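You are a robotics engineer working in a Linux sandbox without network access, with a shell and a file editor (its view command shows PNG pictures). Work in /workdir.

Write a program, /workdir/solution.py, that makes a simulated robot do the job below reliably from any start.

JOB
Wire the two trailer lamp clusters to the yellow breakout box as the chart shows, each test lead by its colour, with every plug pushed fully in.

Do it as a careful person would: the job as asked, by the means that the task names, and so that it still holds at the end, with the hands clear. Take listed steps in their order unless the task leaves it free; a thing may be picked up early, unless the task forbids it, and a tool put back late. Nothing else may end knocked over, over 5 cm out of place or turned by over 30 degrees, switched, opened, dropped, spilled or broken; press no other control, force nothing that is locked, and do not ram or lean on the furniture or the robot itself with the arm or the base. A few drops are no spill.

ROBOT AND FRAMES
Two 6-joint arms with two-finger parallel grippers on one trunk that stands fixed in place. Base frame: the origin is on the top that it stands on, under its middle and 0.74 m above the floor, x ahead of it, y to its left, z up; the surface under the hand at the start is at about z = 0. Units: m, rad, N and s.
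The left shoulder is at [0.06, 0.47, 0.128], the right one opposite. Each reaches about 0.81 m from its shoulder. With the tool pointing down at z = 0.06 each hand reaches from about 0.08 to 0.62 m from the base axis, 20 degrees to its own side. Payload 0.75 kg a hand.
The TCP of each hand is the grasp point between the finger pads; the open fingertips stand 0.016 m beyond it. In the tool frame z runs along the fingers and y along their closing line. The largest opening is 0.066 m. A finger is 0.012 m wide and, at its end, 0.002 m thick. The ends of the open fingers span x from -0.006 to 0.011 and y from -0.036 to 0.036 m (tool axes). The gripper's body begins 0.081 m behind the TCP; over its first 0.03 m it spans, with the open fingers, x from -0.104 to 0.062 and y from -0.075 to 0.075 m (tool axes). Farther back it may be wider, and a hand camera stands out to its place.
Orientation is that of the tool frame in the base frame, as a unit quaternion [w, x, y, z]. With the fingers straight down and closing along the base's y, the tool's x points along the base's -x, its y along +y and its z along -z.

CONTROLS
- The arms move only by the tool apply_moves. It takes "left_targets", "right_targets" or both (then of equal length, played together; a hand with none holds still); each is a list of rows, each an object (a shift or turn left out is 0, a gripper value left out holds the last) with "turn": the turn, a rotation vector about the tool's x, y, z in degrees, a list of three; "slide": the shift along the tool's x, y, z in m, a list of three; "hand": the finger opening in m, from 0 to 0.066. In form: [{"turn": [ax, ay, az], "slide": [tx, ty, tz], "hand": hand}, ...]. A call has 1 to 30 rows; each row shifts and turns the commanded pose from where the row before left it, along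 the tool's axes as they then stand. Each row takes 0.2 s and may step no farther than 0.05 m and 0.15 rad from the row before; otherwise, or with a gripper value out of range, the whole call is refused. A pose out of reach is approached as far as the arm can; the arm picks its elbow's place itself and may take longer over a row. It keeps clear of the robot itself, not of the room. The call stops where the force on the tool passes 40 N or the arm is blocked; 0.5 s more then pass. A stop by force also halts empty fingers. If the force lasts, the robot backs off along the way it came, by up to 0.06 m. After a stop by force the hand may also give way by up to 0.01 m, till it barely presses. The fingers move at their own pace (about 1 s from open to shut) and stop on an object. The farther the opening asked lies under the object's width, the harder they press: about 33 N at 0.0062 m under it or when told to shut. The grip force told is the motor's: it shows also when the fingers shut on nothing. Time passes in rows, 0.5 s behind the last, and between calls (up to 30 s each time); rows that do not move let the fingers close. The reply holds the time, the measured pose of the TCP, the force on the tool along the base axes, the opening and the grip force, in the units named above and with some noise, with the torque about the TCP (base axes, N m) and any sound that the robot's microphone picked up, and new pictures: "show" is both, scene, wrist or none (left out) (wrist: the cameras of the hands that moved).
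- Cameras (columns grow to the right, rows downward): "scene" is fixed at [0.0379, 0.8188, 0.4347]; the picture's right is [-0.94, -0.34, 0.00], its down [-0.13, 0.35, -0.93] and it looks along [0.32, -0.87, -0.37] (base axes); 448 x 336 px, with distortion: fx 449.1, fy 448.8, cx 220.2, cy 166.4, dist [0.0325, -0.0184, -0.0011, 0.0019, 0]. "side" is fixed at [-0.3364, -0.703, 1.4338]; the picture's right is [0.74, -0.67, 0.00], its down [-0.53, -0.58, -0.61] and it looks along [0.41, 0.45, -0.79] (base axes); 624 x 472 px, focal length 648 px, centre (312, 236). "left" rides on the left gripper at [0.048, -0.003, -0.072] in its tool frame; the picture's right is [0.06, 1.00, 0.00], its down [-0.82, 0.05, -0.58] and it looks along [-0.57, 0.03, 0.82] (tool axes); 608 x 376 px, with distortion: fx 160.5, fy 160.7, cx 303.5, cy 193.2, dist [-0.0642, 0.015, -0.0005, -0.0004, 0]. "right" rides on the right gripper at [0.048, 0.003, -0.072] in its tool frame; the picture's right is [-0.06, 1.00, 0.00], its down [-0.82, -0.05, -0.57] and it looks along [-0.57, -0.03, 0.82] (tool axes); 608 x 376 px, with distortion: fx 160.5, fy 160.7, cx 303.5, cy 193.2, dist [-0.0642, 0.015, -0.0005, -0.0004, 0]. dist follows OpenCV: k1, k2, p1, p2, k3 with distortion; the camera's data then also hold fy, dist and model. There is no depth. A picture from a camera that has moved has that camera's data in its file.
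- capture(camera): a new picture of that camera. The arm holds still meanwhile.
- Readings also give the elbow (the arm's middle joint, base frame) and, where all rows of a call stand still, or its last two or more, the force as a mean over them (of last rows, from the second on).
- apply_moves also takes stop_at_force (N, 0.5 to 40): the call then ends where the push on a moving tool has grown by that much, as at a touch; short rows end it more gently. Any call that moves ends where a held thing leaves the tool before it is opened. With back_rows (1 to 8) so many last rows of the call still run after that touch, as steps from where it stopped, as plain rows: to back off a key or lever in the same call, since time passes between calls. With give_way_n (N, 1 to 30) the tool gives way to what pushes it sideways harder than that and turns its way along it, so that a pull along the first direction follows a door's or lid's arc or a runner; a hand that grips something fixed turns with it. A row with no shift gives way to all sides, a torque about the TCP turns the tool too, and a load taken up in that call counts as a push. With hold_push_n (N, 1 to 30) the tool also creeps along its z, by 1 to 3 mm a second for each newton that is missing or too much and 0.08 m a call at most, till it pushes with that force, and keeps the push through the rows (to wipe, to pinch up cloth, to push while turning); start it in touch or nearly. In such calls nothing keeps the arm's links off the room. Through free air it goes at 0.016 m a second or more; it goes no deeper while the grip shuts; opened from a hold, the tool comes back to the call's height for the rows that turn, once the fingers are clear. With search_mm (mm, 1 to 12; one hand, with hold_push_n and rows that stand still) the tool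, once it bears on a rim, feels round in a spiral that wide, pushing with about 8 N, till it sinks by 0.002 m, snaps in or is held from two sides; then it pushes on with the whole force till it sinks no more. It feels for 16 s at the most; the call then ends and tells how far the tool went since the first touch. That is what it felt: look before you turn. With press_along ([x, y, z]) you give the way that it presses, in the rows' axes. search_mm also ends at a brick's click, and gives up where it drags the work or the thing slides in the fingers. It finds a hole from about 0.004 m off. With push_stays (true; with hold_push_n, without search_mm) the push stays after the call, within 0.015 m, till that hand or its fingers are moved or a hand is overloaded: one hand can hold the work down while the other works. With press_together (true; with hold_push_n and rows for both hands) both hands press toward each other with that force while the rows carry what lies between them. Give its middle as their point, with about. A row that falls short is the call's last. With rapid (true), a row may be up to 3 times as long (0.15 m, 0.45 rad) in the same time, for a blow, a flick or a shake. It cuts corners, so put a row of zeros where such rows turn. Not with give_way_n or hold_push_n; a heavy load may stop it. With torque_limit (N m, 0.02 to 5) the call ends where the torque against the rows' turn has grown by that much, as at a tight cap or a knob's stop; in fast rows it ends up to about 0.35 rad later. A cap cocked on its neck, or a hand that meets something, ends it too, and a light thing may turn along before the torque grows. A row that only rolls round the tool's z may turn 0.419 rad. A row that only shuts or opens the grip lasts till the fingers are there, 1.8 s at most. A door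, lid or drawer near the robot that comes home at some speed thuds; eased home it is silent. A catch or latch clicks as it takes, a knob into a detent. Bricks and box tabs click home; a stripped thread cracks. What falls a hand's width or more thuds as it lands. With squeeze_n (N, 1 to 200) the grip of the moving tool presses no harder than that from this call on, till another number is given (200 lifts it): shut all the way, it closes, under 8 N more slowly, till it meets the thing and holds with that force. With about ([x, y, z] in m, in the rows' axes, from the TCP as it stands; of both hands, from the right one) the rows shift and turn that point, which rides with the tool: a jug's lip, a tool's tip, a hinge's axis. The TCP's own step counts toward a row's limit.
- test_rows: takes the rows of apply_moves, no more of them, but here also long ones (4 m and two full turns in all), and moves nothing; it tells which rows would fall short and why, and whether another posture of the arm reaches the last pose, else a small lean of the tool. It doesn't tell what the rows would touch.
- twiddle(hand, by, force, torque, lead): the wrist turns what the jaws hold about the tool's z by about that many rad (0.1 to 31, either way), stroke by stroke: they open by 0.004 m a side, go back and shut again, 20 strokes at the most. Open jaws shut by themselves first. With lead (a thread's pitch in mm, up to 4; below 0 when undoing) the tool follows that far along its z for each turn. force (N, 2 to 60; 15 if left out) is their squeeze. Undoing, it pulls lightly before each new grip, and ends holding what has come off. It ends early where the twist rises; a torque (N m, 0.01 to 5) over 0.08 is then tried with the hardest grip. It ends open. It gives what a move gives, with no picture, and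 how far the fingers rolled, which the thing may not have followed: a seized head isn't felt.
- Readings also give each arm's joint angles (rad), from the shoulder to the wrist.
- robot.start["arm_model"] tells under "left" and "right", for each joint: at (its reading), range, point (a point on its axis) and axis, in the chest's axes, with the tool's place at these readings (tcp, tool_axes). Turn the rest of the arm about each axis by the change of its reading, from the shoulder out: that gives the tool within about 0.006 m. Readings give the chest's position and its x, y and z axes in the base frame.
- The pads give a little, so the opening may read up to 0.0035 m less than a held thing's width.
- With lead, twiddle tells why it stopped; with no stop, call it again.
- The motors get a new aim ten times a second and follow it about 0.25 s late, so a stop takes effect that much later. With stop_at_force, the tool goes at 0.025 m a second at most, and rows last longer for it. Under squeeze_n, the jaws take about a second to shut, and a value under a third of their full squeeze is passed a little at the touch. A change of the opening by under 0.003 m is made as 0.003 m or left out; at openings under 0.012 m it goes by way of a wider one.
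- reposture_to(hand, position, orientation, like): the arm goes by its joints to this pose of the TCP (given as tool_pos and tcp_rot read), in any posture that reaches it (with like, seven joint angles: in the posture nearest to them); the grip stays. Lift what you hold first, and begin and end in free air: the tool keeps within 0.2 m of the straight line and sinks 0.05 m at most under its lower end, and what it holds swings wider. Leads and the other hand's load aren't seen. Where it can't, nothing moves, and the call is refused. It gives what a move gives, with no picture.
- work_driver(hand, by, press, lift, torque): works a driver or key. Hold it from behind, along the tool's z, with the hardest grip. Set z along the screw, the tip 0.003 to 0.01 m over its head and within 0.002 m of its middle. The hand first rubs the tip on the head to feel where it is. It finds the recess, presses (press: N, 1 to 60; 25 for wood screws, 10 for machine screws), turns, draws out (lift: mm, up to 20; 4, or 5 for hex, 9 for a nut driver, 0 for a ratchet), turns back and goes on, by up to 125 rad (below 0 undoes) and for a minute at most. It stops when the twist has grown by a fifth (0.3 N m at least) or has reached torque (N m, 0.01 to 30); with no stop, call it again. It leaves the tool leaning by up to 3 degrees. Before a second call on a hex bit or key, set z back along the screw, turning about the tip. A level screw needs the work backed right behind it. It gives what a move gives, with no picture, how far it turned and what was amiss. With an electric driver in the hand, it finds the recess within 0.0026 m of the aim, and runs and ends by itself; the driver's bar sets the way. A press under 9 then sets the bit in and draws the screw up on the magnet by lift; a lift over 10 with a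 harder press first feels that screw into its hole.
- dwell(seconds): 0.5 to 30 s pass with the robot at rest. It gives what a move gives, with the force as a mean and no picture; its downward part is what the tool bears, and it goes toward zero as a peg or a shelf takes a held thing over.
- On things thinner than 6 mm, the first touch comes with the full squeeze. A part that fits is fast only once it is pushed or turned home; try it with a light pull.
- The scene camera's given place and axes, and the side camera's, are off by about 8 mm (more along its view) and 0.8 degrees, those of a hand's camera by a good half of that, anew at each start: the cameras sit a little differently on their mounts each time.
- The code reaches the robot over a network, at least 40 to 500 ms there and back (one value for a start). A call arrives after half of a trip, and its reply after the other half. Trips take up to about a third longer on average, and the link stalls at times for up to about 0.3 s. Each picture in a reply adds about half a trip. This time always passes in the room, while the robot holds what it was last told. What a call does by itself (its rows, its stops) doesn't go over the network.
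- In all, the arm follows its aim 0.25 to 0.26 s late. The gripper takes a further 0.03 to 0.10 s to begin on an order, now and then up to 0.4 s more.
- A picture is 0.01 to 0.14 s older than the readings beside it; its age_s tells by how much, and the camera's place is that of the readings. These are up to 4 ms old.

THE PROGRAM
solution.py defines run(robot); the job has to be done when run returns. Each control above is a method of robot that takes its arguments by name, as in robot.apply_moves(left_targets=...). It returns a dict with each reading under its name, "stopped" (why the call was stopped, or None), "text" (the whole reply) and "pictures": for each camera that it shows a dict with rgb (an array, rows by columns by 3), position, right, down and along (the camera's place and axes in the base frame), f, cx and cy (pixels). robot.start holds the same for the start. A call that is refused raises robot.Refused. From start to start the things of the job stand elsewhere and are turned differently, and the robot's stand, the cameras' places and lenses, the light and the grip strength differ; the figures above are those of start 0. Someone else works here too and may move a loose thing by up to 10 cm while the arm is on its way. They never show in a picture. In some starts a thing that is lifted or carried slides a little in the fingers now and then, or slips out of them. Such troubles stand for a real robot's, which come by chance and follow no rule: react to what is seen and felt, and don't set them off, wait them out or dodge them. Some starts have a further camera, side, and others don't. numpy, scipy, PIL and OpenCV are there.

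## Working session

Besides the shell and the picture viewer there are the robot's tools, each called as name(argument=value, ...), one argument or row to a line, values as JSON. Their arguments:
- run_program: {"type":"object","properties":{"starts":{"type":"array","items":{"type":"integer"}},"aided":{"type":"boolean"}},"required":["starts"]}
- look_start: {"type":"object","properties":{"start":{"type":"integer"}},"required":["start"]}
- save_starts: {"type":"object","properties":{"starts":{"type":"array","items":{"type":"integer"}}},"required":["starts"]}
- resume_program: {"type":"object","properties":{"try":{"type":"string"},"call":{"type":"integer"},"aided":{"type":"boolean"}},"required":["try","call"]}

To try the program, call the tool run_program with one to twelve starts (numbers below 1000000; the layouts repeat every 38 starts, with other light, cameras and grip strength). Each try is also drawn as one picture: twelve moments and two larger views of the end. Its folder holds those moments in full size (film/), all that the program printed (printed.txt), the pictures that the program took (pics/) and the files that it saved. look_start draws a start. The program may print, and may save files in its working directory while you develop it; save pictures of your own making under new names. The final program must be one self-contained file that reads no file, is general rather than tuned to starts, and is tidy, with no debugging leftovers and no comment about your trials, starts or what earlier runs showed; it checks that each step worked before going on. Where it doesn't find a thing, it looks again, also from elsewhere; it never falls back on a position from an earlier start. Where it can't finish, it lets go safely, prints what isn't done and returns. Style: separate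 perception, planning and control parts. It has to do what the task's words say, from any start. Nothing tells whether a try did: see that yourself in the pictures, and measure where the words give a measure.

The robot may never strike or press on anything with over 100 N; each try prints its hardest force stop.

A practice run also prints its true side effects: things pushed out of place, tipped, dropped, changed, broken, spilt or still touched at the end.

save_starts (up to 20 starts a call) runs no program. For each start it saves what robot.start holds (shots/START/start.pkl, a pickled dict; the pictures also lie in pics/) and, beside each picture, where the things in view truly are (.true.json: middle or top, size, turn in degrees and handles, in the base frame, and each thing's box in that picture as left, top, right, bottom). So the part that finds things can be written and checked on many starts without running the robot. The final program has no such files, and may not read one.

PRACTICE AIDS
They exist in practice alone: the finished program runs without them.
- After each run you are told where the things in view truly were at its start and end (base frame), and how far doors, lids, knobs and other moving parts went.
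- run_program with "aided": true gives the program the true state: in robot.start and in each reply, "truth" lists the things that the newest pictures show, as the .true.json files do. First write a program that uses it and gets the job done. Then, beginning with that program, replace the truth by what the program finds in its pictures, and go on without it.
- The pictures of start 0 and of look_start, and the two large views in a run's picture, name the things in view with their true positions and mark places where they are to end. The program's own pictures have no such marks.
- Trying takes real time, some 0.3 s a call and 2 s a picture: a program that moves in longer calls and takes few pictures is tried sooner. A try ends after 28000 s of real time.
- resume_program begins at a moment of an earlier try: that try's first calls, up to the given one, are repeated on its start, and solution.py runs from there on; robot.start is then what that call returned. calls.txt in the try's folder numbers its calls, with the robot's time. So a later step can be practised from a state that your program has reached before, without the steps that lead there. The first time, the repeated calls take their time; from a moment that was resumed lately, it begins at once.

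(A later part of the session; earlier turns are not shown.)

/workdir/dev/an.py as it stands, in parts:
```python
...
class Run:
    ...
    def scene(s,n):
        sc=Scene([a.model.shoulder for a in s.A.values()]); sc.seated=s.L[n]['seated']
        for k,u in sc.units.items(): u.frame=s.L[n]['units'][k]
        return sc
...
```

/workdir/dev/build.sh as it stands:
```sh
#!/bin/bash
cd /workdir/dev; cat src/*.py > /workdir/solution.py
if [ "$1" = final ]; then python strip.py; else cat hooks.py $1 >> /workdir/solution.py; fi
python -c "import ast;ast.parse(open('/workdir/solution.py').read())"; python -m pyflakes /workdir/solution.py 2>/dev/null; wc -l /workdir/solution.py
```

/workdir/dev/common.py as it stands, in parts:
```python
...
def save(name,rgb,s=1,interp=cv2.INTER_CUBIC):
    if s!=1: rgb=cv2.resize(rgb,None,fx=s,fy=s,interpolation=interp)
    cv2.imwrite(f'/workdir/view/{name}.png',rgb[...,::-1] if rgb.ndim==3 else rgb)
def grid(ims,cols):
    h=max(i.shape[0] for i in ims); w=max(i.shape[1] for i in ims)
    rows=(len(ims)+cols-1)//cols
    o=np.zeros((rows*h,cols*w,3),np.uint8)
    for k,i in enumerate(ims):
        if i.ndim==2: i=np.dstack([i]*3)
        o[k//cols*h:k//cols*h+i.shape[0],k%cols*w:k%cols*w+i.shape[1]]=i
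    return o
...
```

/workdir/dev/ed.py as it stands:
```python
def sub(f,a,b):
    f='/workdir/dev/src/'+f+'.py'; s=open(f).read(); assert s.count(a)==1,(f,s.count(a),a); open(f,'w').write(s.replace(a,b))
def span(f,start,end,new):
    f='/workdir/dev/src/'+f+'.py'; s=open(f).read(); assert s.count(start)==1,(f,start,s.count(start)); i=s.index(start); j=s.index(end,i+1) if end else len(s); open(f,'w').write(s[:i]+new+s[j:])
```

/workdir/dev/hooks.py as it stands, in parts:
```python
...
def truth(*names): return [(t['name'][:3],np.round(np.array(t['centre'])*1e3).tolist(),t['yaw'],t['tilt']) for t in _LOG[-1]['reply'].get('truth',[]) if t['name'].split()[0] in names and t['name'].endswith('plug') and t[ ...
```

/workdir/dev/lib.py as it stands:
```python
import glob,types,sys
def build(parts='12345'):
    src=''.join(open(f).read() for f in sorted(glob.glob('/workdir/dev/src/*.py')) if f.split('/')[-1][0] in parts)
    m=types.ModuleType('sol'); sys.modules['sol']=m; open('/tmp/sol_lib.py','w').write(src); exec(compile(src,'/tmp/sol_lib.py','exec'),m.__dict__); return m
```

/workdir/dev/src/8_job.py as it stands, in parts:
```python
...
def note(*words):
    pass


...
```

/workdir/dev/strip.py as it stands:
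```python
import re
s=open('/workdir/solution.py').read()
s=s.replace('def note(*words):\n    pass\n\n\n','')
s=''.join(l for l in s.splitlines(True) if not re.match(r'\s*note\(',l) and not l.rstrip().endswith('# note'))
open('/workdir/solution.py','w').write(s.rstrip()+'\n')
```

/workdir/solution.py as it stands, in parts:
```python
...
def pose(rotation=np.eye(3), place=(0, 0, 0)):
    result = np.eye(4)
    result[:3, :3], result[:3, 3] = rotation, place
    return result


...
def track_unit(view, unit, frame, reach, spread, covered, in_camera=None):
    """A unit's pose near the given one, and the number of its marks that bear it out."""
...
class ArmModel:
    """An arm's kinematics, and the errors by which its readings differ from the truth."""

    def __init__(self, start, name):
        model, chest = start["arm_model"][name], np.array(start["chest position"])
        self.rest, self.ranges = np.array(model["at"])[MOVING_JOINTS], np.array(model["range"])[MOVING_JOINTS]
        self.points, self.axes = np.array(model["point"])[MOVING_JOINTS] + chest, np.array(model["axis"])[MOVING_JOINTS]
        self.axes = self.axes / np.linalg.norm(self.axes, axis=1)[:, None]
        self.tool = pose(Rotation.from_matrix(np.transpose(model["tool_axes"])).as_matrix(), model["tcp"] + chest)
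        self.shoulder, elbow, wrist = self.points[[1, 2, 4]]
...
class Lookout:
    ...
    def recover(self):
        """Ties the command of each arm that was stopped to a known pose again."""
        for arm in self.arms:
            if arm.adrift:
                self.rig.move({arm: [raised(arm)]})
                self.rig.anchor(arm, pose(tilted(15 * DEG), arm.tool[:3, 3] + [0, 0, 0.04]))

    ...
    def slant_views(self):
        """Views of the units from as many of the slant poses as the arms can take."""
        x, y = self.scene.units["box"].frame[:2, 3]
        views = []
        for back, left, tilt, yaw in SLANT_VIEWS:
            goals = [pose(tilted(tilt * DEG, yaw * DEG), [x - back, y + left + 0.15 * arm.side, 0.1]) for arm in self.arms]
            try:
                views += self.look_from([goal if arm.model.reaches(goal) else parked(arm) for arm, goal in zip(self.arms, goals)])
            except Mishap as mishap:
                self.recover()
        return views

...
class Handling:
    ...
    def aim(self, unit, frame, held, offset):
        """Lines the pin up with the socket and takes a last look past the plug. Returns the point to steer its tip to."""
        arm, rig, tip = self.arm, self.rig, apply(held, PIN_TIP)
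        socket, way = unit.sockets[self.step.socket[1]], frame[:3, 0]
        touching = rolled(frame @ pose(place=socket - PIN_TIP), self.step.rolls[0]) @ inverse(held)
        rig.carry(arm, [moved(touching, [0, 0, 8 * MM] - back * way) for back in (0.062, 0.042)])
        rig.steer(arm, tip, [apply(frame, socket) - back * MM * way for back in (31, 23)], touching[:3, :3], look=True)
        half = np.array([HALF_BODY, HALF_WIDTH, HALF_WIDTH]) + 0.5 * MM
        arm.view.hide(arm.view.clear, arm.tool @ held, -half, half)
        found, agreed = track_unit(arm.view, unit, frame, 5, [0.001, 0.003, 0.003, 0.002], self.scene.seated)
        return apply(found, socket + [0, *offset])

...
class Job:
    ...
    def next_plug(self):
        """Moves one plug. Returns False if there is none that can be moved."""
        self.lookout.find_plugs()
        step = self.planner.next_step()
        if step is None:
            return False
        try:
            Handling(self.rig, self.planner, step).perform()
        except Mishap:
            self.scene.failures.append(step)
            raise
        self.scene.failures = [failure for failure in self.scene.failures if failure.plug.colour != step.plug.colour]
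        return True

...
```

```bash
cd /workdir/dev; cp -r src old043; cat > e.py <<'E'
from ed import *
sub('8_job','''            except Mishap as mishap:
                note("MISHAP", mishap)
                self.recover()''','''            except Mishap:
                self.recover()''')
sub('8_job','''        found, agreed = track_unit(arm.view, unit, frame, 5, [0.001, 0.003, 0.003, 0.002], self.scene.seated)
        note("near", agreed, (found''','''        found, _ = track_unit(arm.view, unit, frame, 5, [0.001, 0.003, 0.003, 0.002], self.scene.seated)
        note("near", (found''')
sub('5_arm','''the errors by which its readings differ from the truth."""''','''the errors by which its readings differ from its true pose."""''')
E
python e.py; ./build.sh final; grep -n "as mishap" /workdir/solution.py; cat ../shots/0/pics/000_side.true.json | head -c 2500; grep -l -i chart ../shots/*/pics/*.true.json | wc -l
```

```text
1941 /workdir/solution.py
1924:            except Mishap as mishap:
1933:        except Mishap as mishap:
{"time_s": 0.0, "things": [{"name": "yellow test lead", "centre": [0.243, 0.127, 0.003], "corners": [[0.165, 0.123, 0.002], [0.328, 0.089, 0.007], [0.345, 0.131, 0.007], [0.171, 0.158, 0.002]], "top_z": 0.007, "box": [235, 250, 297, 290]}, {"name": "yellow plug", "centre": [0.369, 0.127, 0.007], "size": [0.013, 0.013, 0.052], "yaw": -98.0, "tilt": 90, "foot_top_z": [0.0, 0.013], "box": [291, 242, 307, 251]}, {"name": "yellow plug", "centre": [0.351, 0.086, 0.007], "size": [0.013, 0.013, 0.052], "yaw": -97.0, "tilt": 90, "foot_top_z": [0.0, 0.013], "box": [296, 254, 312, 264]}, {"name": "blue test lead", "centre": [0.259, -0.098, 0.003], "corners": [[0.179, -0.107, 0.002], [0.351, -0.132, 0.007], [0.356, -0.082, 0.007], [0.185, -0.071, 0.002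]], "top_z": 0.007, "box": [295, 296, 352, 345]}, {"name": "blue plug", "centre": [0.38, -0.084, 0.007], "size": [0.013, 0.013, 0.052], "yaw": -95.0, "tilt": 90, "foot_top_z": [0.0, 0.013], "box": [347, 286, 363, 297]}, {"name": "blue plug", "centre": [0.375, -0.134, 0.007], "size": [0.013, 0.013, 0.052], "yaw": -95.0, "tilt": 90, "foot_top_z": [0.0, 0.013]}, {"name": "black test lead", "centre": [0.286, 0.318, 0.003], "corners": [[0.209, 0.334, 0.002], [0.212, 0.296, 0.002], [0.381, 0.298, 0.007], [0.379, 0.348, 0.007]], "top_z": 0.007, "box": [207, 200, 263, 242]}, {"name": "black plug", "centre": [0.403, 0.349, 0.007], "size": [0.013, 0.013, 0.052], "yaw": -87.0, "tilt": 90, "foot_top_z": [0.0, 0.013], "box": [251, 191, 264, 201]}, {"name": "black plug", "centre": [0.405, 0.299, 0.007], "size": [0.013, 0.013, 0.052], "yaw": -87.0, "tilt": 90, "foot_top_z": [0.0, 0.013], "box": [262, 200, 276, 210]}, {"name": "brown test lead", "centre": [0.214, 0.238, 0.003], "corners": [[0.137, 0.24, 0.002], [0.295, 0.199, 0.007], [0.317, 0.245, 0.007], [0.146, 0.276, 0.002]], "top_z": 0.007, "box": [201, 231, 262, 269]}, {"name": "brown plug", "centre": [0.341, 0.246, 0.007], "size": [0.013, 0.013, 0.052], "yaw": -87.0, "tilt": 90, "foot_top_z": [0.0, 0.013], "box": [257, 221, 271, 232]}, {"name": "brown plug", "centre": [0.319, 0.197, 0.007], "size": [0.013, 0.013, 0.052], "yaw": -94.0, "tilt": 90, "foot_top_z": [0.0, 0.013], "box": [261, 236, 277, 246]}, {"name": "red test lead", "centre": [0.249, -0.199, 0.003], "corners": [[0.171, -0.211, 0.002], [0.342, -0.229, 0.007], [0.345, -0.179, 0.007], [0.173, -0.174, 0.002]], "top_z": 0.007, "box": [320, 336, 358, 375]}, {"name": "red plug", "centre": [0.369, -0.18, 0.007], "size": [0.00
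```

run_program(
  starts=[1000,1001,1002,1003,1004,1005,1006,1007],
  aided=false,
)

```text
start 1000: the program ran to its end; ended at 1048 s after 720 calls; force stops 0; side effects: none; picture: runs/044_start1000/film.png
truly, at the start (base frame, m): yellow test lead middle [0.289, 0.103, 0.003]; yellow plug middle [0.409, 0.109, 0.007], turned -99.0 degrees; yellow plug middle [0.402, 0.06, 0.007], turned -99.0 degrees; blue test lead middle [0.224, -0.116, 0.004]; blue plug middle [0.343, -0.086, 0.007], turned -81.0 degrees; blue plug middle [0.342, -0.132, 0.007], turned -85.0 degrees; black test lead middle [0.266, 0.3, 0.003]; black plug middle [0.384, 0.325, 0.007], turned -90.0 degrees; black plug middle [0.384, 0.275, 0.007], turned -90.0 degrees; brown test lead middle [0.198, 0.152, 0.003]; brown plug middle [0.321, 0.152, 0.007], turned -102.0 degrees; brown plug middle [0.308, 0.103, 0.007], turned -102.0 degrees; red test lead middle [0.277, -0.253, 0.003]; red plug middle [0.395, -0.224, 0.007], turned -88.0 degrees; red plug middle [0.397, -0.274, 0.007], turned -88.0 degrees; green test lead middle [0.266, -0.072, 0.003]
truly, at the end (base frame, m): yellow test lead middle [0.339, 0.193, 0.021]; yellow plug middle [0.451, 0.102, 0.036], turned 87.0 degrees; yellow plug middle [0.441, 0.302, 0.036], turned -84.0 degrees; blue test lead middle [0.346, 0.133, 0.025]; blue plug middle [0.45, 0.068, 0.036], turned -114.0 degrees; blue plug middle [0.45, 0.211, 0.036], turned -84.0 degrees; black test lead middle [0.347, 0.189, 0.019]; black plug middle [0.452, 0.135, 0.036], turned -164.0 degrees; black plug middle [0.445, 0.257, 0.036], turned -84.0 degrees; brown test lead middle [0.332, -0.095, 0.016]; brown plug middle [0.446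, -0.034, 0.036], turned -92.0 degrees; brown plug middle [0.446, -0.154, 0.036], turned -90.0 degrees; red test lead middle [0.334, -0.038, 0.018]; red plug middle [0.448, 0.033, 0.036], turned -92.0 degrees; red plug middle [0.447, -0.108, 0.036], turned -90.0 degrees; green test lead middle [0.352, -0.092, 0.022]

start 1001: the program ran to its end; ended at 1370 s after 837 calls; force stops 0; side effects: none; picture: runs/044_start1001/film.png
truly, at the start (base frame, m): yellow test lead middle [0.262, 0.084, 0.003]; yellow plug middle [0.379, 0.122, 0.007], turned -82.0 degrees; yellow plug middle [0.382, 0.072, 0.007], turned -84.0 degrees; blue test lead middle [0.256, -0.134, 0.003]; blue plug middle [0.356, -0.068, 0.007], turned -71.0 degrees; blue plug middle [0.376, -0.112, 0.007], turned -71.0 degrees; black test lead middle [0.279, 0.273, 0.003]; black plug middle [0.389, 0.319, 0.007], turned -86.0 degrees; black plug middle [0.402, 0.27, 0.007], turned -80.0 degrees; brown test lead middle [0.215, 0.252, 0.004]; brown plug middle [0.33, 0.219, 0.007], turned -114.0 degrees; brown plug middle [0.309, 0.174, 0.007], turned -120.0 degrees; red test lead middle [0.243, -0.167, 0.005]; red plug middle [0.364, -0.188, 0.007], turned -113.0 degrees; red plug middle [0.343, -0.234, 0.007], turned -111.0 degrees; green test lead middle [0.235, -0.013, 0.003]
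truly, at the end (base frame, m): yellow test lead middle [0.339, 0.196, 0.026]; yellow plug middle [0.437, 0.101, 0.036], turned 111.0 degrees; yellow plug middle [0.444, 0.301, 0.036], turned -79.0 degrees; blue test lead middle [0.344, 0.139, 0.027]; blue plug middle [0.437, 0.068, 0.036], turned 107.0 degrees; blue plug middle [0.462, 0.211, 0.036], turned -79.0 degrees; black test lead middle [0.343, 0.199, 0.02]; black plug middle [0.437, 0.135, 0.036], turned -91.0 degrees; black plug middle [0.453, 0.256, 0.036], turned -79.0 degrees; brown test lead middle [0.333, -0.092, 0.019]; brown plug middle [0.434, -0.155, 0.036], turned -93.0 degrees; brown plug middle [0.436, -0.035, 0.036], turned -90.0 degrees; red test lead middle [0.323, -0.043, 0.019]; red plug middle [0.437, 0.033, 0.036], turned -90.0 degrees; red plug middle [0.436, -0.109, 0.036], turned -93.0 degrees; green test lead middle [0.327, -0.103, 0.018]

start 1002: the program ran to its end; ended at 1219 s after 798 calls; force stops 0; side effects: none; picture: runs/044_start1002/film.png
truly, at the start (base frame, m): yellow test lead middle [0.276, 0.15, 0.003]; yellow plug middle [0.392, 0.183, 0.007], turned -86.0 degrees; yellow plug middle [0.396, 0.133, 0.007], turned -86.0 degrees; blue test lead middle [0.225, -0.06, 0.003]; blue plug middle [0.343, -0.033, 0.007], turned -89.0 degrees; blue plug middle [0.344, -0.083, 0.007], turned -89.0 degrees; black test lead middle [0.265, 0.351, 0.003]; black plug middle [0.377, 0.396, 0.007], turned -80.0 degrees; black plug middle [0.386, 0.347, 0.007], turned -80.0 degrees; brown test lead middle [0.25, 0.235, 0.003]; brown plug middle [0.362, 0.282, 0.007], turned -79.0 degrees; brown plug middle [0.371, 0.233, 0.007], turned -79.0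 degrees; red test lead middle [0.28, -0.175, 0.003]; red plug middle [0.402, -0.169, 0.007], turned -99.0 degrees; red plug middle [0.394, -0.219, 0.007], turned -99.0 degrees; green test lead middle [0.261, 0.033, 0.003]
truly, at the end (base frame, m): yellow test lead middle [0.339, 0.259, 0.017]; yellow plug middle [0.452, 0.354, 0.036], turned -85.0 degrees; yellow plug middle [0.438, 0.151, 0.036], turned -90.0 degrees; blue test lead middle [0.348, 0.188, 0.022]; blue plug middle [0.437, 0.117, 0.036], turned 90.0 degrees; blue plug middle [0.461, 0.262, 0.036], turned -85.0 degrees; black test lead middle [0.333, 0.257, 0.019]; black plug middle [0.456, 0.308, 0.036], turned -85.0 degrees; black plug middle [0.438, 0.185, 0.036], turned -90.0 degrees; brown test lead middle [0.335, -0.05, 0.017]; brown plug middle [0.437, 0.015, 0.036], turned -90.0 degrees; brown plug middle [0.461, -0.105, 0.036], turned -94.0 degrees; red test lead middle [0.338, 0.0, 0.019]; red plug middle [0.437, 0.083, 0.036], turned -91.0 degrees; red plug middle [0.465, -0.06, 0.036], turned -94.0 degrees; green test lead middle [0.341, -0.057, 0.016]

start 1003: the program ran to its end; ended at 1395 s after 924 calls; force stops 9, the hardest at 45 N; side effects: none; picture: runs/044_start1003/film.png
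truly, at the start (base frame, m): yellow test lead middle [0.262, 0.054, 0.003]; yellow plug middle [0.373, 0.109, 0.007], turned -73.0 degrees; yellow plug middle [0.379, 0.063, 0.007], turned -70.0 degrees; blue test lead middle [0.267, -0.058, 0.003]; blue plug middle [0.384, -0.066, 0.007], turned -104.0 degrees; blue plug middle [0.378, -0.113, 0.007], turned -108.0 degrees; black test lead middle [0.258, 0.267, 0.003]; black plug middle [0.369, 0.316, 0.007], turned -78.0 degrees; black plug middle [0.379, 0.267, 0.007], turned -78.0 degrees; brown test lead middle [0.23, 0.161, 0.003]; brown plug middle [0.343, 0.202, 0.007], turned -82.0 degrees; brown plug middle [0.351, 0.153, 0.007], turned -82.0 degrees; red test lead middle [0.261, -0.208, 0.003]; red plug middle [0.381, -0.192, 0.007], turned -95.0 degrees; red plug middle [0.377, -0.242, 0.007], turned -95.0 degrees; green test lead middle [0.271, 0.0, 0.003]
truly, at the end (base frame, m): yellow test lead middle [0.322, 0.251, 0.018]; yellow plug middle [0.449, 0.311, 0.036], turned -92.0 degrees; yellow plug middle [0.412, 0.144, 0.036], turned -111.0 degrees; blue test lead middle [0.312, 0.181, 0.026]; blue plug middle [0.4, 0.112, 0.036], turned 69.0 degrees; blue plug middle [0.445, 0.219, 0.036], turned -92.0 degrees; black test lead middle [0.323, 0.242, 0.016]; black plug middle [0.448, 0.265, 0.036], turned -93.0 degrees; black plug middle [0.424, 0.175, 0.036], turned -111.0 degrees; brown test lead middle [0.267, -0.034, 0.034]; brown plug middle [0.364, 0.017, 0.036], turned 73.0 degrees; brown plug middle [0.331, -0.139, 0.036], turned -92.0 degrees; red test lead middle [0.295, 0.035, 0.068]; red plug middle [0.331, -0.093, 0.036], turned -93.0 degrees; red plug middle [0.388, 0.08, 0.036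], turned -111.0 degrees; green test lead middle [0.28, -0.035, 0.055]
Trying anew: the blue plug is not held well.
Trying anew: stopped in row 7 (left hand): the force on the tool passed its limit at 45 N (the readings are from after the stop); the commanded pose is now the measured one.
Trying anew: stopped in row 6 (left hand): the force on the tool passed its limit at 40 N (the readings are from after the stop); the commanded pose is now the measured one.
Trying anew: stopped in row 6 (left hand): the force on the tool passed its limit at 40 N (the readings are from after the stop); the commanded pose is now the measured one.
Trying anew: stopped in row 7 (left hand): the force on the tool passed its limit at 40 N (the readings are from after the stop); the commanded pose is now the measured one.
Trying anew: stopped in row 7 (left hand): the force on the tool passed its limit at 40 N (the readings are from after the stop); the commanded pose is now the measured one.
Trying anew: stopped in row 7 (left hand): the force on the tool passed its limit at 40 N (the readings are from after the stop); the commanded pose is now the measured one.
Trying anew: stopped in row 7 (left hand): the force on the tool passed its limit at 40 N (the readings are from after the stop); the commanded pose is now the measured one.
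Trying anew: stopped in row 6 (left hand): the force on the tool passed its limit at 40 N (the readings are from after the stop); the commanded pose is now the measured one.
Trying anew: stopped in row 6 (left hand): the force on the tool passed its limit at 40 N (the readings are from after the stop); the commanded pose is now the measured one.

start 1004: the program ran to its end; ended at 1216 s after 830 calls; force stops 0; side effects: none; picture: runs/044_start1004/film.png
truly, at the start (base frame, m): yellow test lead middle [0.267, 0.14, 0.003]; yellow plug middle [0.39, 0.122, 0.007], turned -110.0 degrees; yellow plug middle [0.367, 0.077, 0.007], turned -107.0 degrees; blue test lead middle [0.244, -0.132, 0.003]; blue plug middle [0.356, -0.084, 0.007], turned -78.0 degrees; blue plug middle [0.366, -0.133, 0.007], turned -78.0 degrees; black test lead middle [0.262, 0.33, 0.003]; black plug middle [0.383, 0.322, 0.007], turned -105.0 degrees; black plug middle [0.369, 0.274, 0.007], turned -105.0 degrees; brown test lead middle [0.229, 0.176, 0.003]; brown plug middle [0.341, 0.222, 0.007], turned -79.0 degrees; brown plug middle [0.35, 0.173, 0.007], turned -79.0 degrees; red test lead middle [0.308, -0.259, 0.003]; red plug middle [0.408, -0.191, 0.007], turned -68.0 degrees; red plug middle [0.427, -0.237, 0.007], turned -68.0 degrees; green test lead middle [0.239, -0.035, 0.003]
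truly, at the end (base frame, m): yellow test lead middle [0.337, 0.202, 0.021]; yellow plug middle [0.436, 0.096, 0.036], turned 92.0 degrees; yellow plug middle [0.45, 0.299, 0.036], turned 72.0 degrees; blue test lead middle [0.333, 0.144, 0.02]; blue plug middle [0.453, 0.207, 0.036], turned -88.0 degrees; blue plug middle [0.437, 0.062, 0.036], turned -88.0 degrees; black test lead middle [0.343, 0.19, 0.019]; black plug middle [0.434, 0.13, 0.036], turned -106.0 degrees; black plug middle [0.451, 0.253, 0.036], turned -88.0 degrees; brown test lead middle [0.34, -0.11, 0.016]; brown plug middle [0.442, -0.04, 0.036], turned -87.0 degrees; brown plug middle [0.465, -0.155, 0.036], turned -90.0 degrees; red test lead middle [0.342, -0.068, 0.027]; red plug middle [0.439, 0.028, 0.036], turned -88.0 degrees; red plug middle [0.464, -0.109, 0.036], turned -90.0 degrees; green test lead middle [0.348, -0.102, 0.021]
Trying anew: the black plug is not held well.

start 1005: the program ran to its end; ended at 1285 s after 804 calls; force stops 0; side effects: none; picture: runs/044_start1005/film.png
truly, at the start (base frame, m): yellow test lead middle [0.268, 0.16, 0.003]; yellow plug middle [0.39, 0.161, 0.007], turned -101.0 degrees; yellow plug middle [0.38, 0.112, 0.007], turned -101.0 degrees; blue test lead middle [0.258, -0.082, 0.003]; blue plug middle [0.362, -0.02, 0.007], turned -71.0 degrees; blue plug middle [0.379, -0.067, 0.007], turned -71.0 degrees; black test lead middle [0.305, 0.421, 0.003]; black plug middle [0.426, 0.42, 0.007], turned -102.0 degrees; black plug middle [0.415, 0.371, 0.007], turned -102.0 degrees; brown test lead middle [0.216, 0.282, 0.003]; brown plug middle [0.337, 0.269, 0.007], turned -108.0 degrees; brown plug middle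 [0.321, 0.221, 0.007], turned -108.0 degrees; red test lead middle [0.209, -0.167, 0.003]; red plug middle [0.322, -0.121, 0.007], turned -80.0 degrees; red plug middle [0.33, -0.171, 0.007], turned -80.0 degrees; green test lead middle [0.267, 0.032, 0.003]
truly, at the end (base frame, m): yellow test lead middle [0.345, 0.265, 0.025]; yellow plug middle [0.427, 0.152, 0.036], turned -91.0 degrees; yellow plug middle [0.457, 0.356, 0.036], turned -88.0 degrees; blue test lead middle [0.338, 0.197, 0.026]; blue plug middle [0.427, 0.119, 0.036], turned 103.0 degrees; blue plug middle [0.458, 0.264, 0.036], turned -88.0 degrees; black test lead middle [0.329, 0.261, 0.018]; black plug middle [0.457, 0.31, 0.036], turned -89.0 degrees; black plug middle [0.427, 0.186, 0.036], turned -90.0 degrees; brown test lead middle [0.328, -0.047, 0.025]; brown plug middle [0.434, -0.109, 0.036], turned -93.0 degrees; brown plug middle [0.427, 0.016, 0.036], turned -90.0 degrees; red test lead middle [0.319, -0.001, 0.02]; red plug middle [0.427, 0.084, 0.036], turned -90.0 degrees; red plug middle [0.435, -0.063, 0.036], turned -92.0 degrees; green test lead middle [0.324, -0.055, 0.016]

start 1006: the program ran to its end; ended at 1430 s after 904 calls; force stops 0; side effects: none; picture: runs/044_start1006/film.png
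truly, at the start (base frame, m): yellow test lead middle [0.25, 0.147, 0.003]; yellow plug middle [0.369, 0.172, 0.007], turned -90.0 degrees; yellow plug middle [0.369, 0.122, 0.007], turned -90.0 degrees; blue test lead middle [0.273, -0.052, 0.003]; blue plug middle [0.391, -0.022, 0.007], turned -87.0 degrees; blue plug middle [0.393, -0.072, 0.007], turned -87.0 degrees; black test lead middle [0.259, 0.386, 0.003]; black plug middle [0.379, 0.401, 0.007], turned -95.0 degrees; black plug middle [0.375, 0.351, 0.007], turned -95.0 degrees; brown test lead middle [0.232, 0.282, 0.003]; brown plug middle [0.351, 0.304, 0.007], turned -91.0 degrees; brown plug middle [0.35, 0.254, 0.007], turned -91.0 degrees; red test lead middle [0.148, -0.018, 0.003]; red plug middle [0.269, -0.002, 0.007], turned -94.0 degrees; red plug middle [0.265, -0.052, 0.007], turned -94.0 degrees; green test lead middle [0.271, 0.074, 0.003]
truly, at the end (base frame, m): yellow test lead middle [0.329, 0.254, 0.018]; yellow plug middle [0.437, 0.351, 0.036], turned -90.0 degrees; yellow plug middle [0.437, 0.151, 0.036], turned -90.0 degrees; blue test lead middle [0.335, 0.183, 0.025]; blue plug middle [0.437, 0.117, 0.036], turned 91.0 degrees; blue plug middle [0.437, 0.259, 0.036], turned -90.0 degrees; black test lead middle [0.322, 0.251, 0.02]; black plug middle [0.436, 0.305, 0.036], turned -90.0 degrees; black plug middle [0.438, 0.185, 0.036], turned -90.0 degrees; brown test lead middle [0.326, -0.036, 0.023]; brown plug middle [0.437, 0.015, 0.036], turned -90.0 degrees; brown plug middle [0.444, -0.108, 0.036], turned -93.0 degrees; red test lead middle [0.338, 0.001, 0.025]; red plug middle [0.447, -0.062, 0.036], turned -94.0 degrees; red plug middle [0.437, 0.083, 0.036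], turned -90.0 degrees; green test lead middle [0.334, -0.055, 0.015]
Trying anew: the blue plug is not held well.
Trying anew: the grip on the green plug is not clean.
Trying anew: the grip on the green plug is not clean.

start 1007: the program ran to its end; ended at 1325 s after 796 calls; force stops 0; side effects: none; picture: runs/044_start1007/film.png
truly, at the start (base frame, m): yellow test lead middle [0.249, 0.131, 0.003]; yellow plug middle [0.364, 0.171, 0.007], turned -83.0 degrees; yellow plug middle [0.37, 0.122, 0.007], turned -83.0 degrees; blue test lead middle [0.231, -0.04, 0.003]; blue plug middle [0.349, -0.009, 0.007], turned -87.0 degrees; blue plug middle [0.351, -0.059, 0.007], turned -87.0 degrees; black test lead middle [0.277, 0.298, 0.003]; black plug middle [0.381, 0.36, 0.007], turned -71.0 degrees; black plug middle [0.397, 0.313, 0.007], turned -71.0 degrees; brown test lead middle [0.28, 0.209, 0.003]; brown plug middle [0.39, 0.261, 0.007], turned -76.0 degrees; brown plug middle [0.401, 0.212, 0.007], turned -76.0 degrees; red test lead middle [0.256, -0.202, 0.003]; red plug middle [0.373, -0.169, 0.007], turned -86.0 degrees; red plug middle [0.376, -0.219, 0.007], turned -86.0 degrees; green test lead middle [0.256, 0.055, 0.003]
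truly, at the end (base frame, m): yellow test lead middle [0.34, 0.259, 0.018]; yellow plug middle [0.456, 0.355, 0.036], turned -86.0 degrees; yellow plug middle [0.437, 0.151, 0.036], turned -90.0 degrees; blue test lead middle [0.336, 0.197, 0.017]; blue plug middle [0.462, 0.263, 0.036], turned -87.0 degrees; blue plug middle [0.437, 0.117, 0.036], turned -90.0 degrees; black test lead middle [0.334, 0.256, 0.015]; black plug middle [0.459, 0.309, 0.036], turned -86.0 degrees; black plug middle [0.436, 0.185, 0.036], turned -90.0 degrees; brown test lead middle [0.345, -0.055, 0.019]; brown plug middle [0.437, 0.015, 0.036], turned -90.0 degrees; brown plug middle [0.441, -0.112, 0.036], turned -95.0 degrees; red test lead middle [0.335, -0.023, 0.026]; red plug middle [0.437, 0.083, 0.036], turned -90.0 degrees; red plug middle [0.445, -0.066, 0.036], turned -94.0 degrees; green test lead middle [0.33, -0.053, 0.018]
```

View /workdir/runs/044_start1003/film.png

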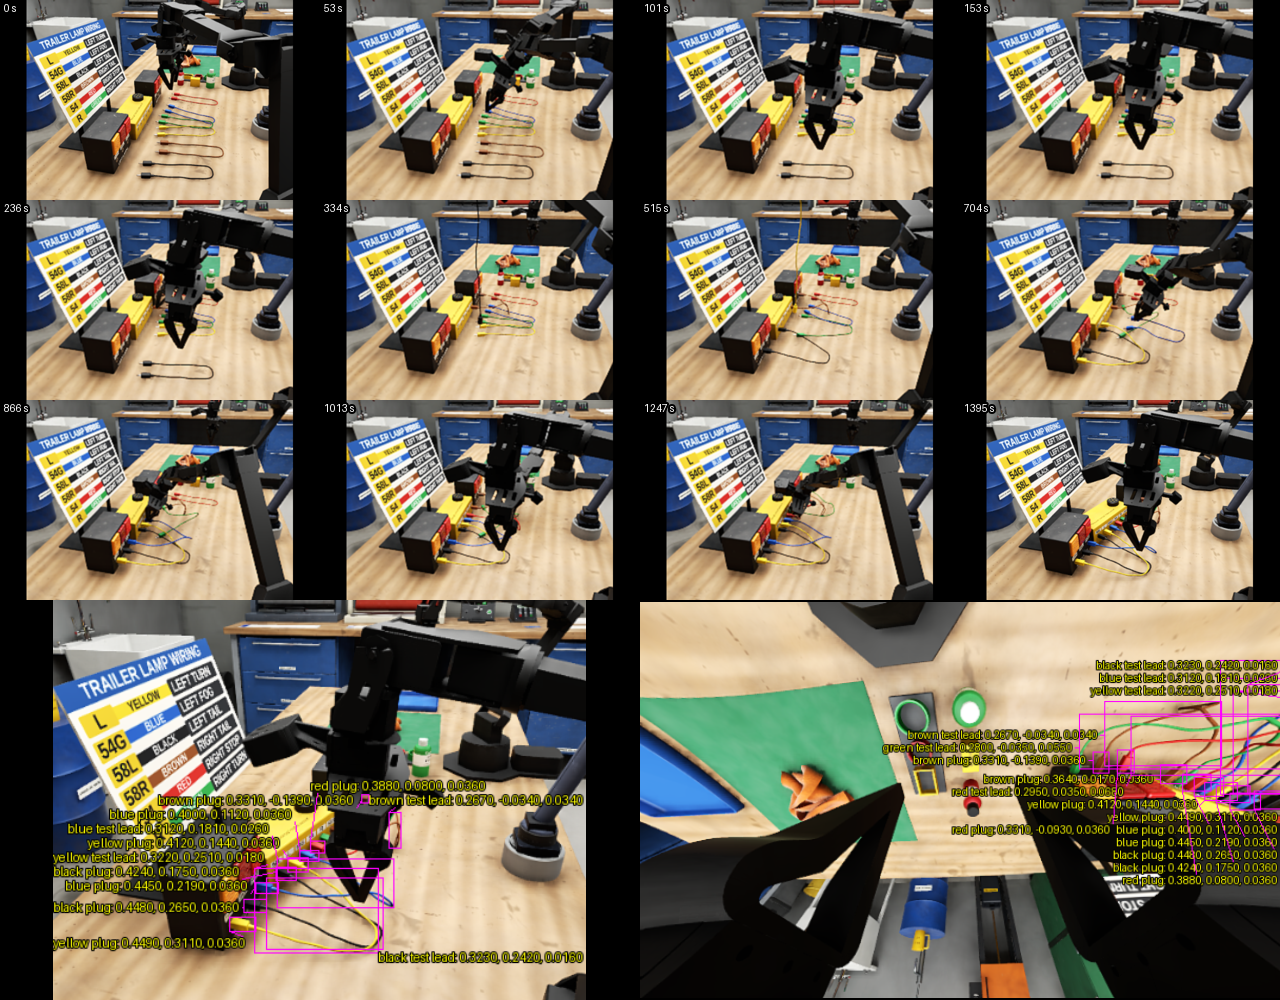

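```bash
cd /workdir/runs/044_start1003; ls; ls film; ls pics | wc -l; cat printed.txt; head -5 calls.txt; grep -n -i "stop" calls.txt | head -20; cat /workdir/dev/an.py
```

```text
calls.txt
film
film.png
pics
printed.txt
solution.py
00_0s.png
01_53s.png
02_101s.png
03_153s.png
04_236s.png
05_334s.png
06_515s.png
07_704s.png
08_866s.png
09_1013s.png
10_1247s.png
11_1395s.png
386
Trying anew: the blue plug is not held well.
Trying anew: stopped in row 7 (left hand): the force on the tool passed its limit at 45 N (the readings are from after the stop); the commanded pose is now the measured one.
Trying anew: stopped in row 6 (left hand): the force on the tool passed its limit at 40 N (the readings are from after the stop); the commanded pose is now the measured one.
Trying anew: stopped in row 6 (left hand): the force on the tool passed its limit at 40 N (the readings are from after the stop); the commanded pose is now the measured one.
Trying anew: stopped in row 7 (left hand): the force on the tool passed its limit at 40 N (the readings are from after the stop); the commanded pose is now the measured one.
Trying anew: stopped in row 7 (left hand): the force on the tool passed its limit at 40 N (the readings are from after the stop); the commanded pose is now the measured one.
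Trying anew: stopped in row 7 (left hand): the force on the tool passed its limit at 40 N (the readings are from after the stop); the commanded pose is now the measured one.
Trying anew: stopped in row 7 (left hand): the force on the tool passed its limit at 40 N (the readings are from after the stop); the commanded pose is now the measured one.
Trying anew: stopped in row 6 (left hand): the force on the tool passed its limit at 40 N (the readings are from after the stop); the commanded pose is now the measured one.
Trying anew: stopped in row 6 (left hand): the force on the tool passed its limit at 40 N (the readings are from after the stop); the commanded pose is now the measured one.
1 1.5 s reposture_to
2 3.4 s reposture_to
3 4.8 s apply_moves
4 5.6 s apply_moves
5 7.4 s apply_moves
from common import *
import lib,types,sys
S=lib.build('1234567'); from sol import *
np.set_printoptions(precision=1,suppress=True,linewidth=200)
class Run:
    def __init__(s,name):
        s.L,s.N=pickle.load(open(f'/workdir/runs/{name}/log2.pkl','rb')); s.st=s.L[0]['reply']; s.A={h:Arm(s.st,h) for h in('left','right')}
    def arm(s,n,h):
        a=s.A[h]; e=s.L[n]; a.update(e['reply']); a.mount,a.model.errors=e['cal'][h]; a.command=e['cmd'][h]; return a
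    def view(s,n,h): return View(s.arm(n,h),cv2.imdecode(s.L[n]['pics'][h],1))
    def rgb(s,n,h): return cv2.imdecode(s.L[n]['pics'][h],1)[::-1,::-1].copy()
    def scene(s,n):
        sc=Scene([a.model.shoulder for a in s.A.values()]); sc.seated=s.L[n]['seated']
        for k,u in sc.units.items(): u.frame=s.L[n]['units'][k]
        return sc
    def truth(s,n,name): return [t for t in s.L[n]['reply'].get('truth',[]) if t['name']==name]
    def step(s,n): return [x[2] for x in s.N if x[0]<=n and x[2][0]=='STEP'][-1]
    def notes(s,k): return [x for x in s.N if x[2][0]==k]
def rv(A,B): return Rotation.from_matrix(A[:3,:3]@B[:3,:3].T).as_rotvec()/DEG
def tag(im,t): cv2.putText(im,str(t),(5,18),0,0.6,(255,0,255),2); return im
def show(R,items,cols=2,box=None,z=1):
    o=[]
    for n,h in items:
        im=R.rgb(n,h)
        if box: im=im[box[1]:box[3],box[0]:box[2]]
        o.append(tag(cv2.resize(im,None,fx=z,fy=z,interpolation=cv2.INTER_CUBIC),f'{n}{h[0]}'))
    save('a',grid(o,cols))
```

```bash
cd /workdir/runs/044_start1003; tail -n 190 calls.txt | awk '{printf "%s:%s%s ", $1,$2,($4=="apply_moves"?"":"("$4")")}'; echo; ls pics | grep png | tail -n 60 | tr '\n' ' '; cat pics/$(ls pics | grep json | tail -1); cat /workdir/dev/common.py; cat /workdir/dev/hooks.py
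```

```text
735:1124.6 736:1125.4 737:1126.3 738:1127.1 739:1127.9 740:1128.7 741:1129.5 742:1130.4 743:1132.1 744:1134.0 745:1135.6 746:1137.2 747:1138.9 748:1140.5 749:1142.2 750:1143.8 751:1145.5 752:1147.1 753:1148.7 754:1150.4 755:1152.0 756:1152.9 757:1154.3 758:1155.2 759:1156.0 760:1158.5 761:1161.0 762:1164.5 763:1166.3 764:1167.2 765:1168.1 766:1168.9 767:1170.1 768:1171.0 769:1171.8 770:1172.6 771:1173.7 772:1174.5 773:1175.4 774:1177.1 775:1178.5 776:1180.1 777:1181.4 778:1182.2 779:1183.8 780:1185.2 781:1186.1 782:1187.5 783:1188.7 784:1189.7 785:1190.7 786:1191.5 787:1192.5 788:1193.3 789:1194.1 790:1195.0 791:1195.8 792:1196.6 793:1197.5 794:1198.4 795:1199.2 796:1200.9 797:1202.5 798:1204.3 799:1205.9 800:1207.6 801:1209.3 802:1211.0 803:1212.6 804:1214.3 805:1216.0 806:1217.7 807:1219.3 808:1221.0 809:1222.6 810:1224.2 811:1226.0 812:1227.6 813:1229.3 814:1231.0 815:1232.6 816:1234.3 817:1235.9 818:1237.5 819:1239.2 820:1240.8 821:1242.5 822:1244.1 823:1245.8 824:1247.4 825:1249.0 826:1251.1 827:1252.7 828:1254.4 829:1256.1 830:1257.8 831:1259.5 832:1260.3 833:1261.2 834:1262.0 835:1263.2 836:1264.1 837:1265.7 838:1266.9 839:1267.8 840:1269.2 841:1270.6 842:1271.6 843:1272.9 844:1274.0 845:1275.1 846:1276.0 847:1276.8 848:1277.7 849:1278.8 850:1279.6 851:1280.4 852:1281.2 853:1282.1 854:1282.9 855:1284.7 856:1286.4 857:1288.0 858:1289.7 859:1291.4 860:1293.1 861:1294.7 862:1296.4 863:1298.1 864:1299.8 865:1301.4 866:1302.3 867:1303.3 868:1304.3 869:1306.3 870:1307.3 871:1308.8(reposture_to) 872:1309.6 873:1310.6(reposture_to) 874:1312.3 875:1313.3 876:1314.6(reposture_to) 877:1315.5 878:1316.5(reposture_to) 879:1318.3 880:1319.3 881:1320.7(reposture_to) 882:1321.8 883:1322.9(reposture_to) 884:1324.9 885:1325.8 886:1327.5(reposture_to) 887:1328.4 888:1329.9(reposture_to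) 889:1332.0 890:1333.1 891:1334.8(reposture_to) 892:1335.6 893:1337.0(reposture_to) 894:1339.2 895:1340.1 896:1341.8(reposture_to) 897:1342.7 898:1344.1(reposture_to) 899:1346.2 900:1347.2 901:1348.9(reposture_to) 902:1349.7 903:1351.2(reposture_to) 904:1353.2 905:1355.2 906:1357.5 907:1358.5 908:1360.1(reposture_to) 909:1360.9 910:1362.4(reposture_to) 911:1364.5 912:1366.7 913:1369.2 914:1370.1 915:1371.7(reposture_to) 916:1372.5 917:1374.0(reposture_to) 918:1376.1 919:1378.0 920:1380.6 921:1385.5 922:1389.1 923:1391.3 924:1395.0 
786_right.png 790_right.png 817_left.png 817_right.png 818_left.png 818_right.png 819_left.png 819_right.png 832_left.png 833_left.png 835_left.png 838_left.png 839_left.png 840_left.png 844_left.png 895_left.png 896_left.png 898_left.png 900_left.png 901_left.png 902_left.png 906_left.png 928_left.png 928_right.png 933_left.png 933_right.png 939_left.png 939_right.png 944_left.png 944_right.png 949_left.png 949_right.png 954_left.png 954_right.png 959_left.png 959_right.png 964_left.png 964_right.png 965_left.png 965_right.png 966_left.png 966_right.png 971_left.png 971_right.png 972_left.png 972_right.png 973_left.png 973_right.png 978_left.png 978_right.png 979_left.png 979_right.png 980_left.png 980_right.png 981_left.png 981_right.png 983_left.png 983_right.png 984_left.png 984_right.png {"position": [0.1728, -0.1349, 0.1232], "right": [0.0647, 0.9979, -0.0069], "down": [0.2052, -0.0066, 0.9787], "along": [0.9766, -0.0647, -0.2052], "f": 160.5, "cx": 303.5, "cy": 193.2, "fy": 160.7, "dist": [-0.0642, 0.015, -0.0005, -0.0004, 0], "model": "radial", "age_s": 0.02}import pickle, json, numpy as np, cv2, glob, os
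def start(i): return pickle.load(open(f'/workdir/shots/{i}/start.pkl','rb'))
def truth(i):
    out={}
    L=[]
    for f in glob.glob(f'/workdir/shots/{i}/pics/*.true.json'):
        for t in json.load(open(f))['things']:
            k=(t['name'],tuple(t['centre']) if 'centre' in t else None)
            if k not in out: out[k]=t
    return list(out.values())
def save(name,rgb,s=1,interp=cv2.INTER_CUBIC):
    if s!=1: rgb=cv2.resize(rgb,None,fx=s,fy=s,interpolation=interp)
    cv2.imwrite(f'/workdir/view/{name}.png',rgb[...,::-1] if rgb.ndim==3 else rgb)
def grid(ims,cols):
    h=max(i.shape[0] for i in ims); w=max(i.shape[1] for i in ims)
    rows=(len(ims)+cols-1)//cols
    o=np.zeros((rows*h,cols*w,3),np.uint8)
    for k,i in enumerate(ims):
        if i.ndim==2: i=np.dstack([i]*3)
        o[k//cols*h:k//cols*h+i.shape[0],k%cols*w:k%cols*w+i.shape[1]]=i
    return o
def load(run):
    d=glob.glob(f'/workdir/runs/{run:03d}_*')[0]
    return pickle.load(open(d+'/log.pkl','rb'))
def crop(L,i,c,x0,y0,w,h,s):
    im=L[i][2]['pictures'][c]['rgb']
    if c in('left','right'): im=im[::-1,::-1]
    im=cv2.resize(im[y0:y0+h,x0:x0+w],None,fx=s,fy=s,interpolation=cv2.INTER_CUBIC); cv2.putText(im,f'{i}{c}',(5,20),0,0.7,(255,0,255),2); return im


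# ---- dev hooks
import pickle as _pk, time as _time
_LOG=[]; _NOTES=[]; _N=[0]; _JOB=[None]; _T=[0]
def _fmt(w):
    if isinstance(w,(float,np.floating)): return '%.3g'%w
    if isinstance(w,(np.ndarray,list,tuple)): return '('+','.join(_fmt(x) for x in w)+')'
    return str(w)
def note(*words):
    _NOTES.append((_N[0],_T[0],[str(w) if isinstance(w,Exception) else w for w in words])); open('notes.txt','a').write('%d t%.0f '%(_N[0],_T[0])+' '.join(_fmt(w) for w in words)+'\n')
    if words[0] in('landed',) and _SHOTS: _JOB[0].rig.robot.capture(camera='scene')
_SHOTS=True
class _Spy:
    def __init__(s,r): s._r=r; s.start=r.start; s.Refused=r.Refused; _LOG.append(dict(name='start',reply=r.start))
    def __getattr__(s,name):
        def call(**kw):
            r=getattr(s._r,name)(**kw); _N[0]+=1; _T[0]=r.get('time_s',_T[0])
            e=dict(name=name,n=_N[0],kw={k:v for k,v in kw.items() if not k.endswith('targets')},reply={k:v for k,v in r.items() if k!='pictures'})
            e['pics']={c:cv2.imencode('.png',p['rgb'])[1] for c,p in r.get('pictures',{}).items()}
            j=_JOB[0]
            if j: e['cmd']={a.name:a.command.copy() for a in j.arms}; e['units']={n:u.frame for n,u in j.scene.units.items()}; e['seated']=set(j.scene.seated); e['cal']={a.name:(a.mount,a.model.errors) for a in j.arms}
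            _LOG.append(e)
            if r.get('heard') and 'snap' not in str(r['heard']): note('HEARD',r['heard'])
            if r.get('stopped'): note('STOPPED',r['stopped'])
            return r
        return call
_init=Job.__init__
def _init2(s,robot): _init(s,robot); _JOB[0]=s
Job.__init__=_init2
_run=run
def run(robot):
    t=_time.process_time()
    try: _run(_Spy(robot))
    finally:
        _pk.dump((_LOG,_NOTES),open('log2.pkl','wb'))
        c=lambda k:sum(n[2][0]==k for n in _NOTES)
        print('seated',len(_JOB[0].scene.seated),'steps',c('STEP'),'pushes',c('push'),'mishaps',c('MISHAP'),'calls',_N[0],'t',_T[0],'cpu %.0f'%(_time.process_time()-t))
def restore(robot,name,n):
    L,N=_pk.load(open(f'/workdir/runs/{name}/log2.pkl','rb')); e=[x for x in L if x.get('n')==n][0]; now=robot.start; robot.start=L[0].get('first',L[0]['reply'])
    if not robot.start['pictures']: robot.start=_pk.load(open('/workdir/runs/015_start2/log2.pkl','rb'))[0][0]['reply']
    job=Job(robot); _N[0]=n; _LOG[0]['first']=robot.start
    for a in job.arms: a.update(now); a.mount,a.model.errors=e['cal'][a.name]; a.command=e['cmd'][a.name]
    for k,u in job.scene.units.items(): u.frame=e['units'][k]
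    job.scene.seated=set(e['seated']); return job
def truth(*names): return [(t['name'][:3],np.round(np.array(t['centre'])*1e3).tolist(),t['yaw'],t['tilt']) for t in _LOG[-1]['reply'].get('truth',[]) if t['name'].split()[0] in names and t['name'].endswith('plug') and t['centre'][2]>0.02]
```

```bash
cd /workdir/dev; cat > pv.py <<'E'
import sys
from common import *
run=sys.argv[1]; cols=int(sys.argv[2]); o=[]
for n in sys.argv[3:]:
    im=cv2.imread(f'/workdir/runs/{run}/pics/{n[:-1]}_{"left" if n[-1]=="l" else "right"}.png')[::-1,::-1,::-1].copy()
    cv2.putText(im,n,(5,18),0,0.6,(255,0,255),2); o.append(im)
save('a',grid(o,cols))
E
python pv.py 044_start1003 2 895l 896l 900l 902l 906l 928l 928r 933l
```

```text
(no output)
```

View /workdir/view/a.png

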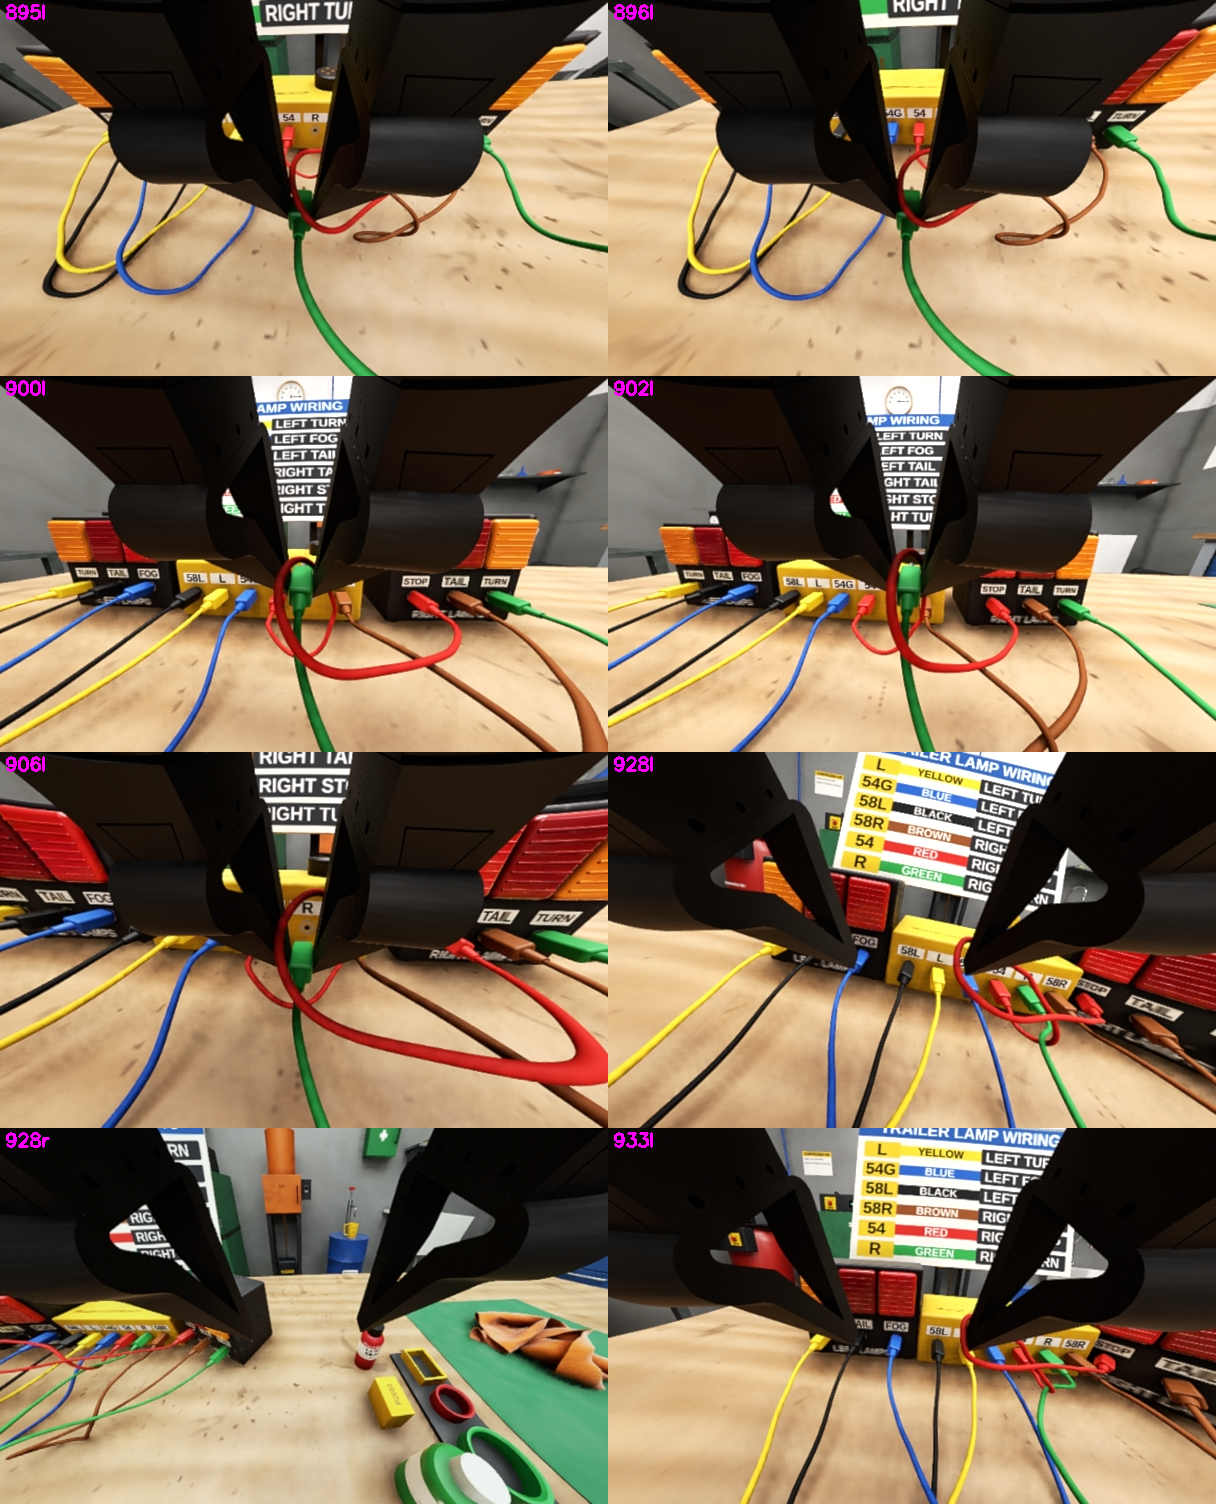

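```bash
cd /workdir/dev; ls ../runs/044_start1003/pics | grep png | tail -n 90 | head -45| tr '\n' ' '; python pv.py 044_start1003 2 819l 832l 833l 835l 838l 844l 981l 984l 984r 983r
```

```text
568_left.png 572_left.png 591_left.png 593_left.png 597_left.png 633_left.png 633_right.png 634_left.png 634_right.png 635_left.png 635_right.png 673_right.png 675_right.png 680_right.png 705_left.png 705_right.png 706_left.png 706_right.png 707_left.png 707_right.png 721_right.png 723_right.png 727_right.png 745_left.png 745_right.png 746_left.png 746_right.png 747_left.png 747_right.png 784_right.png 786_right.png 790_right.png 817_left.png 817_right.png 818_left.png 818_right.png 819_left.png 819_right.png 832_left.png 833_left.png 835_left.png 838_left.png 839_left.png 840_left.png 844_left.png 
```

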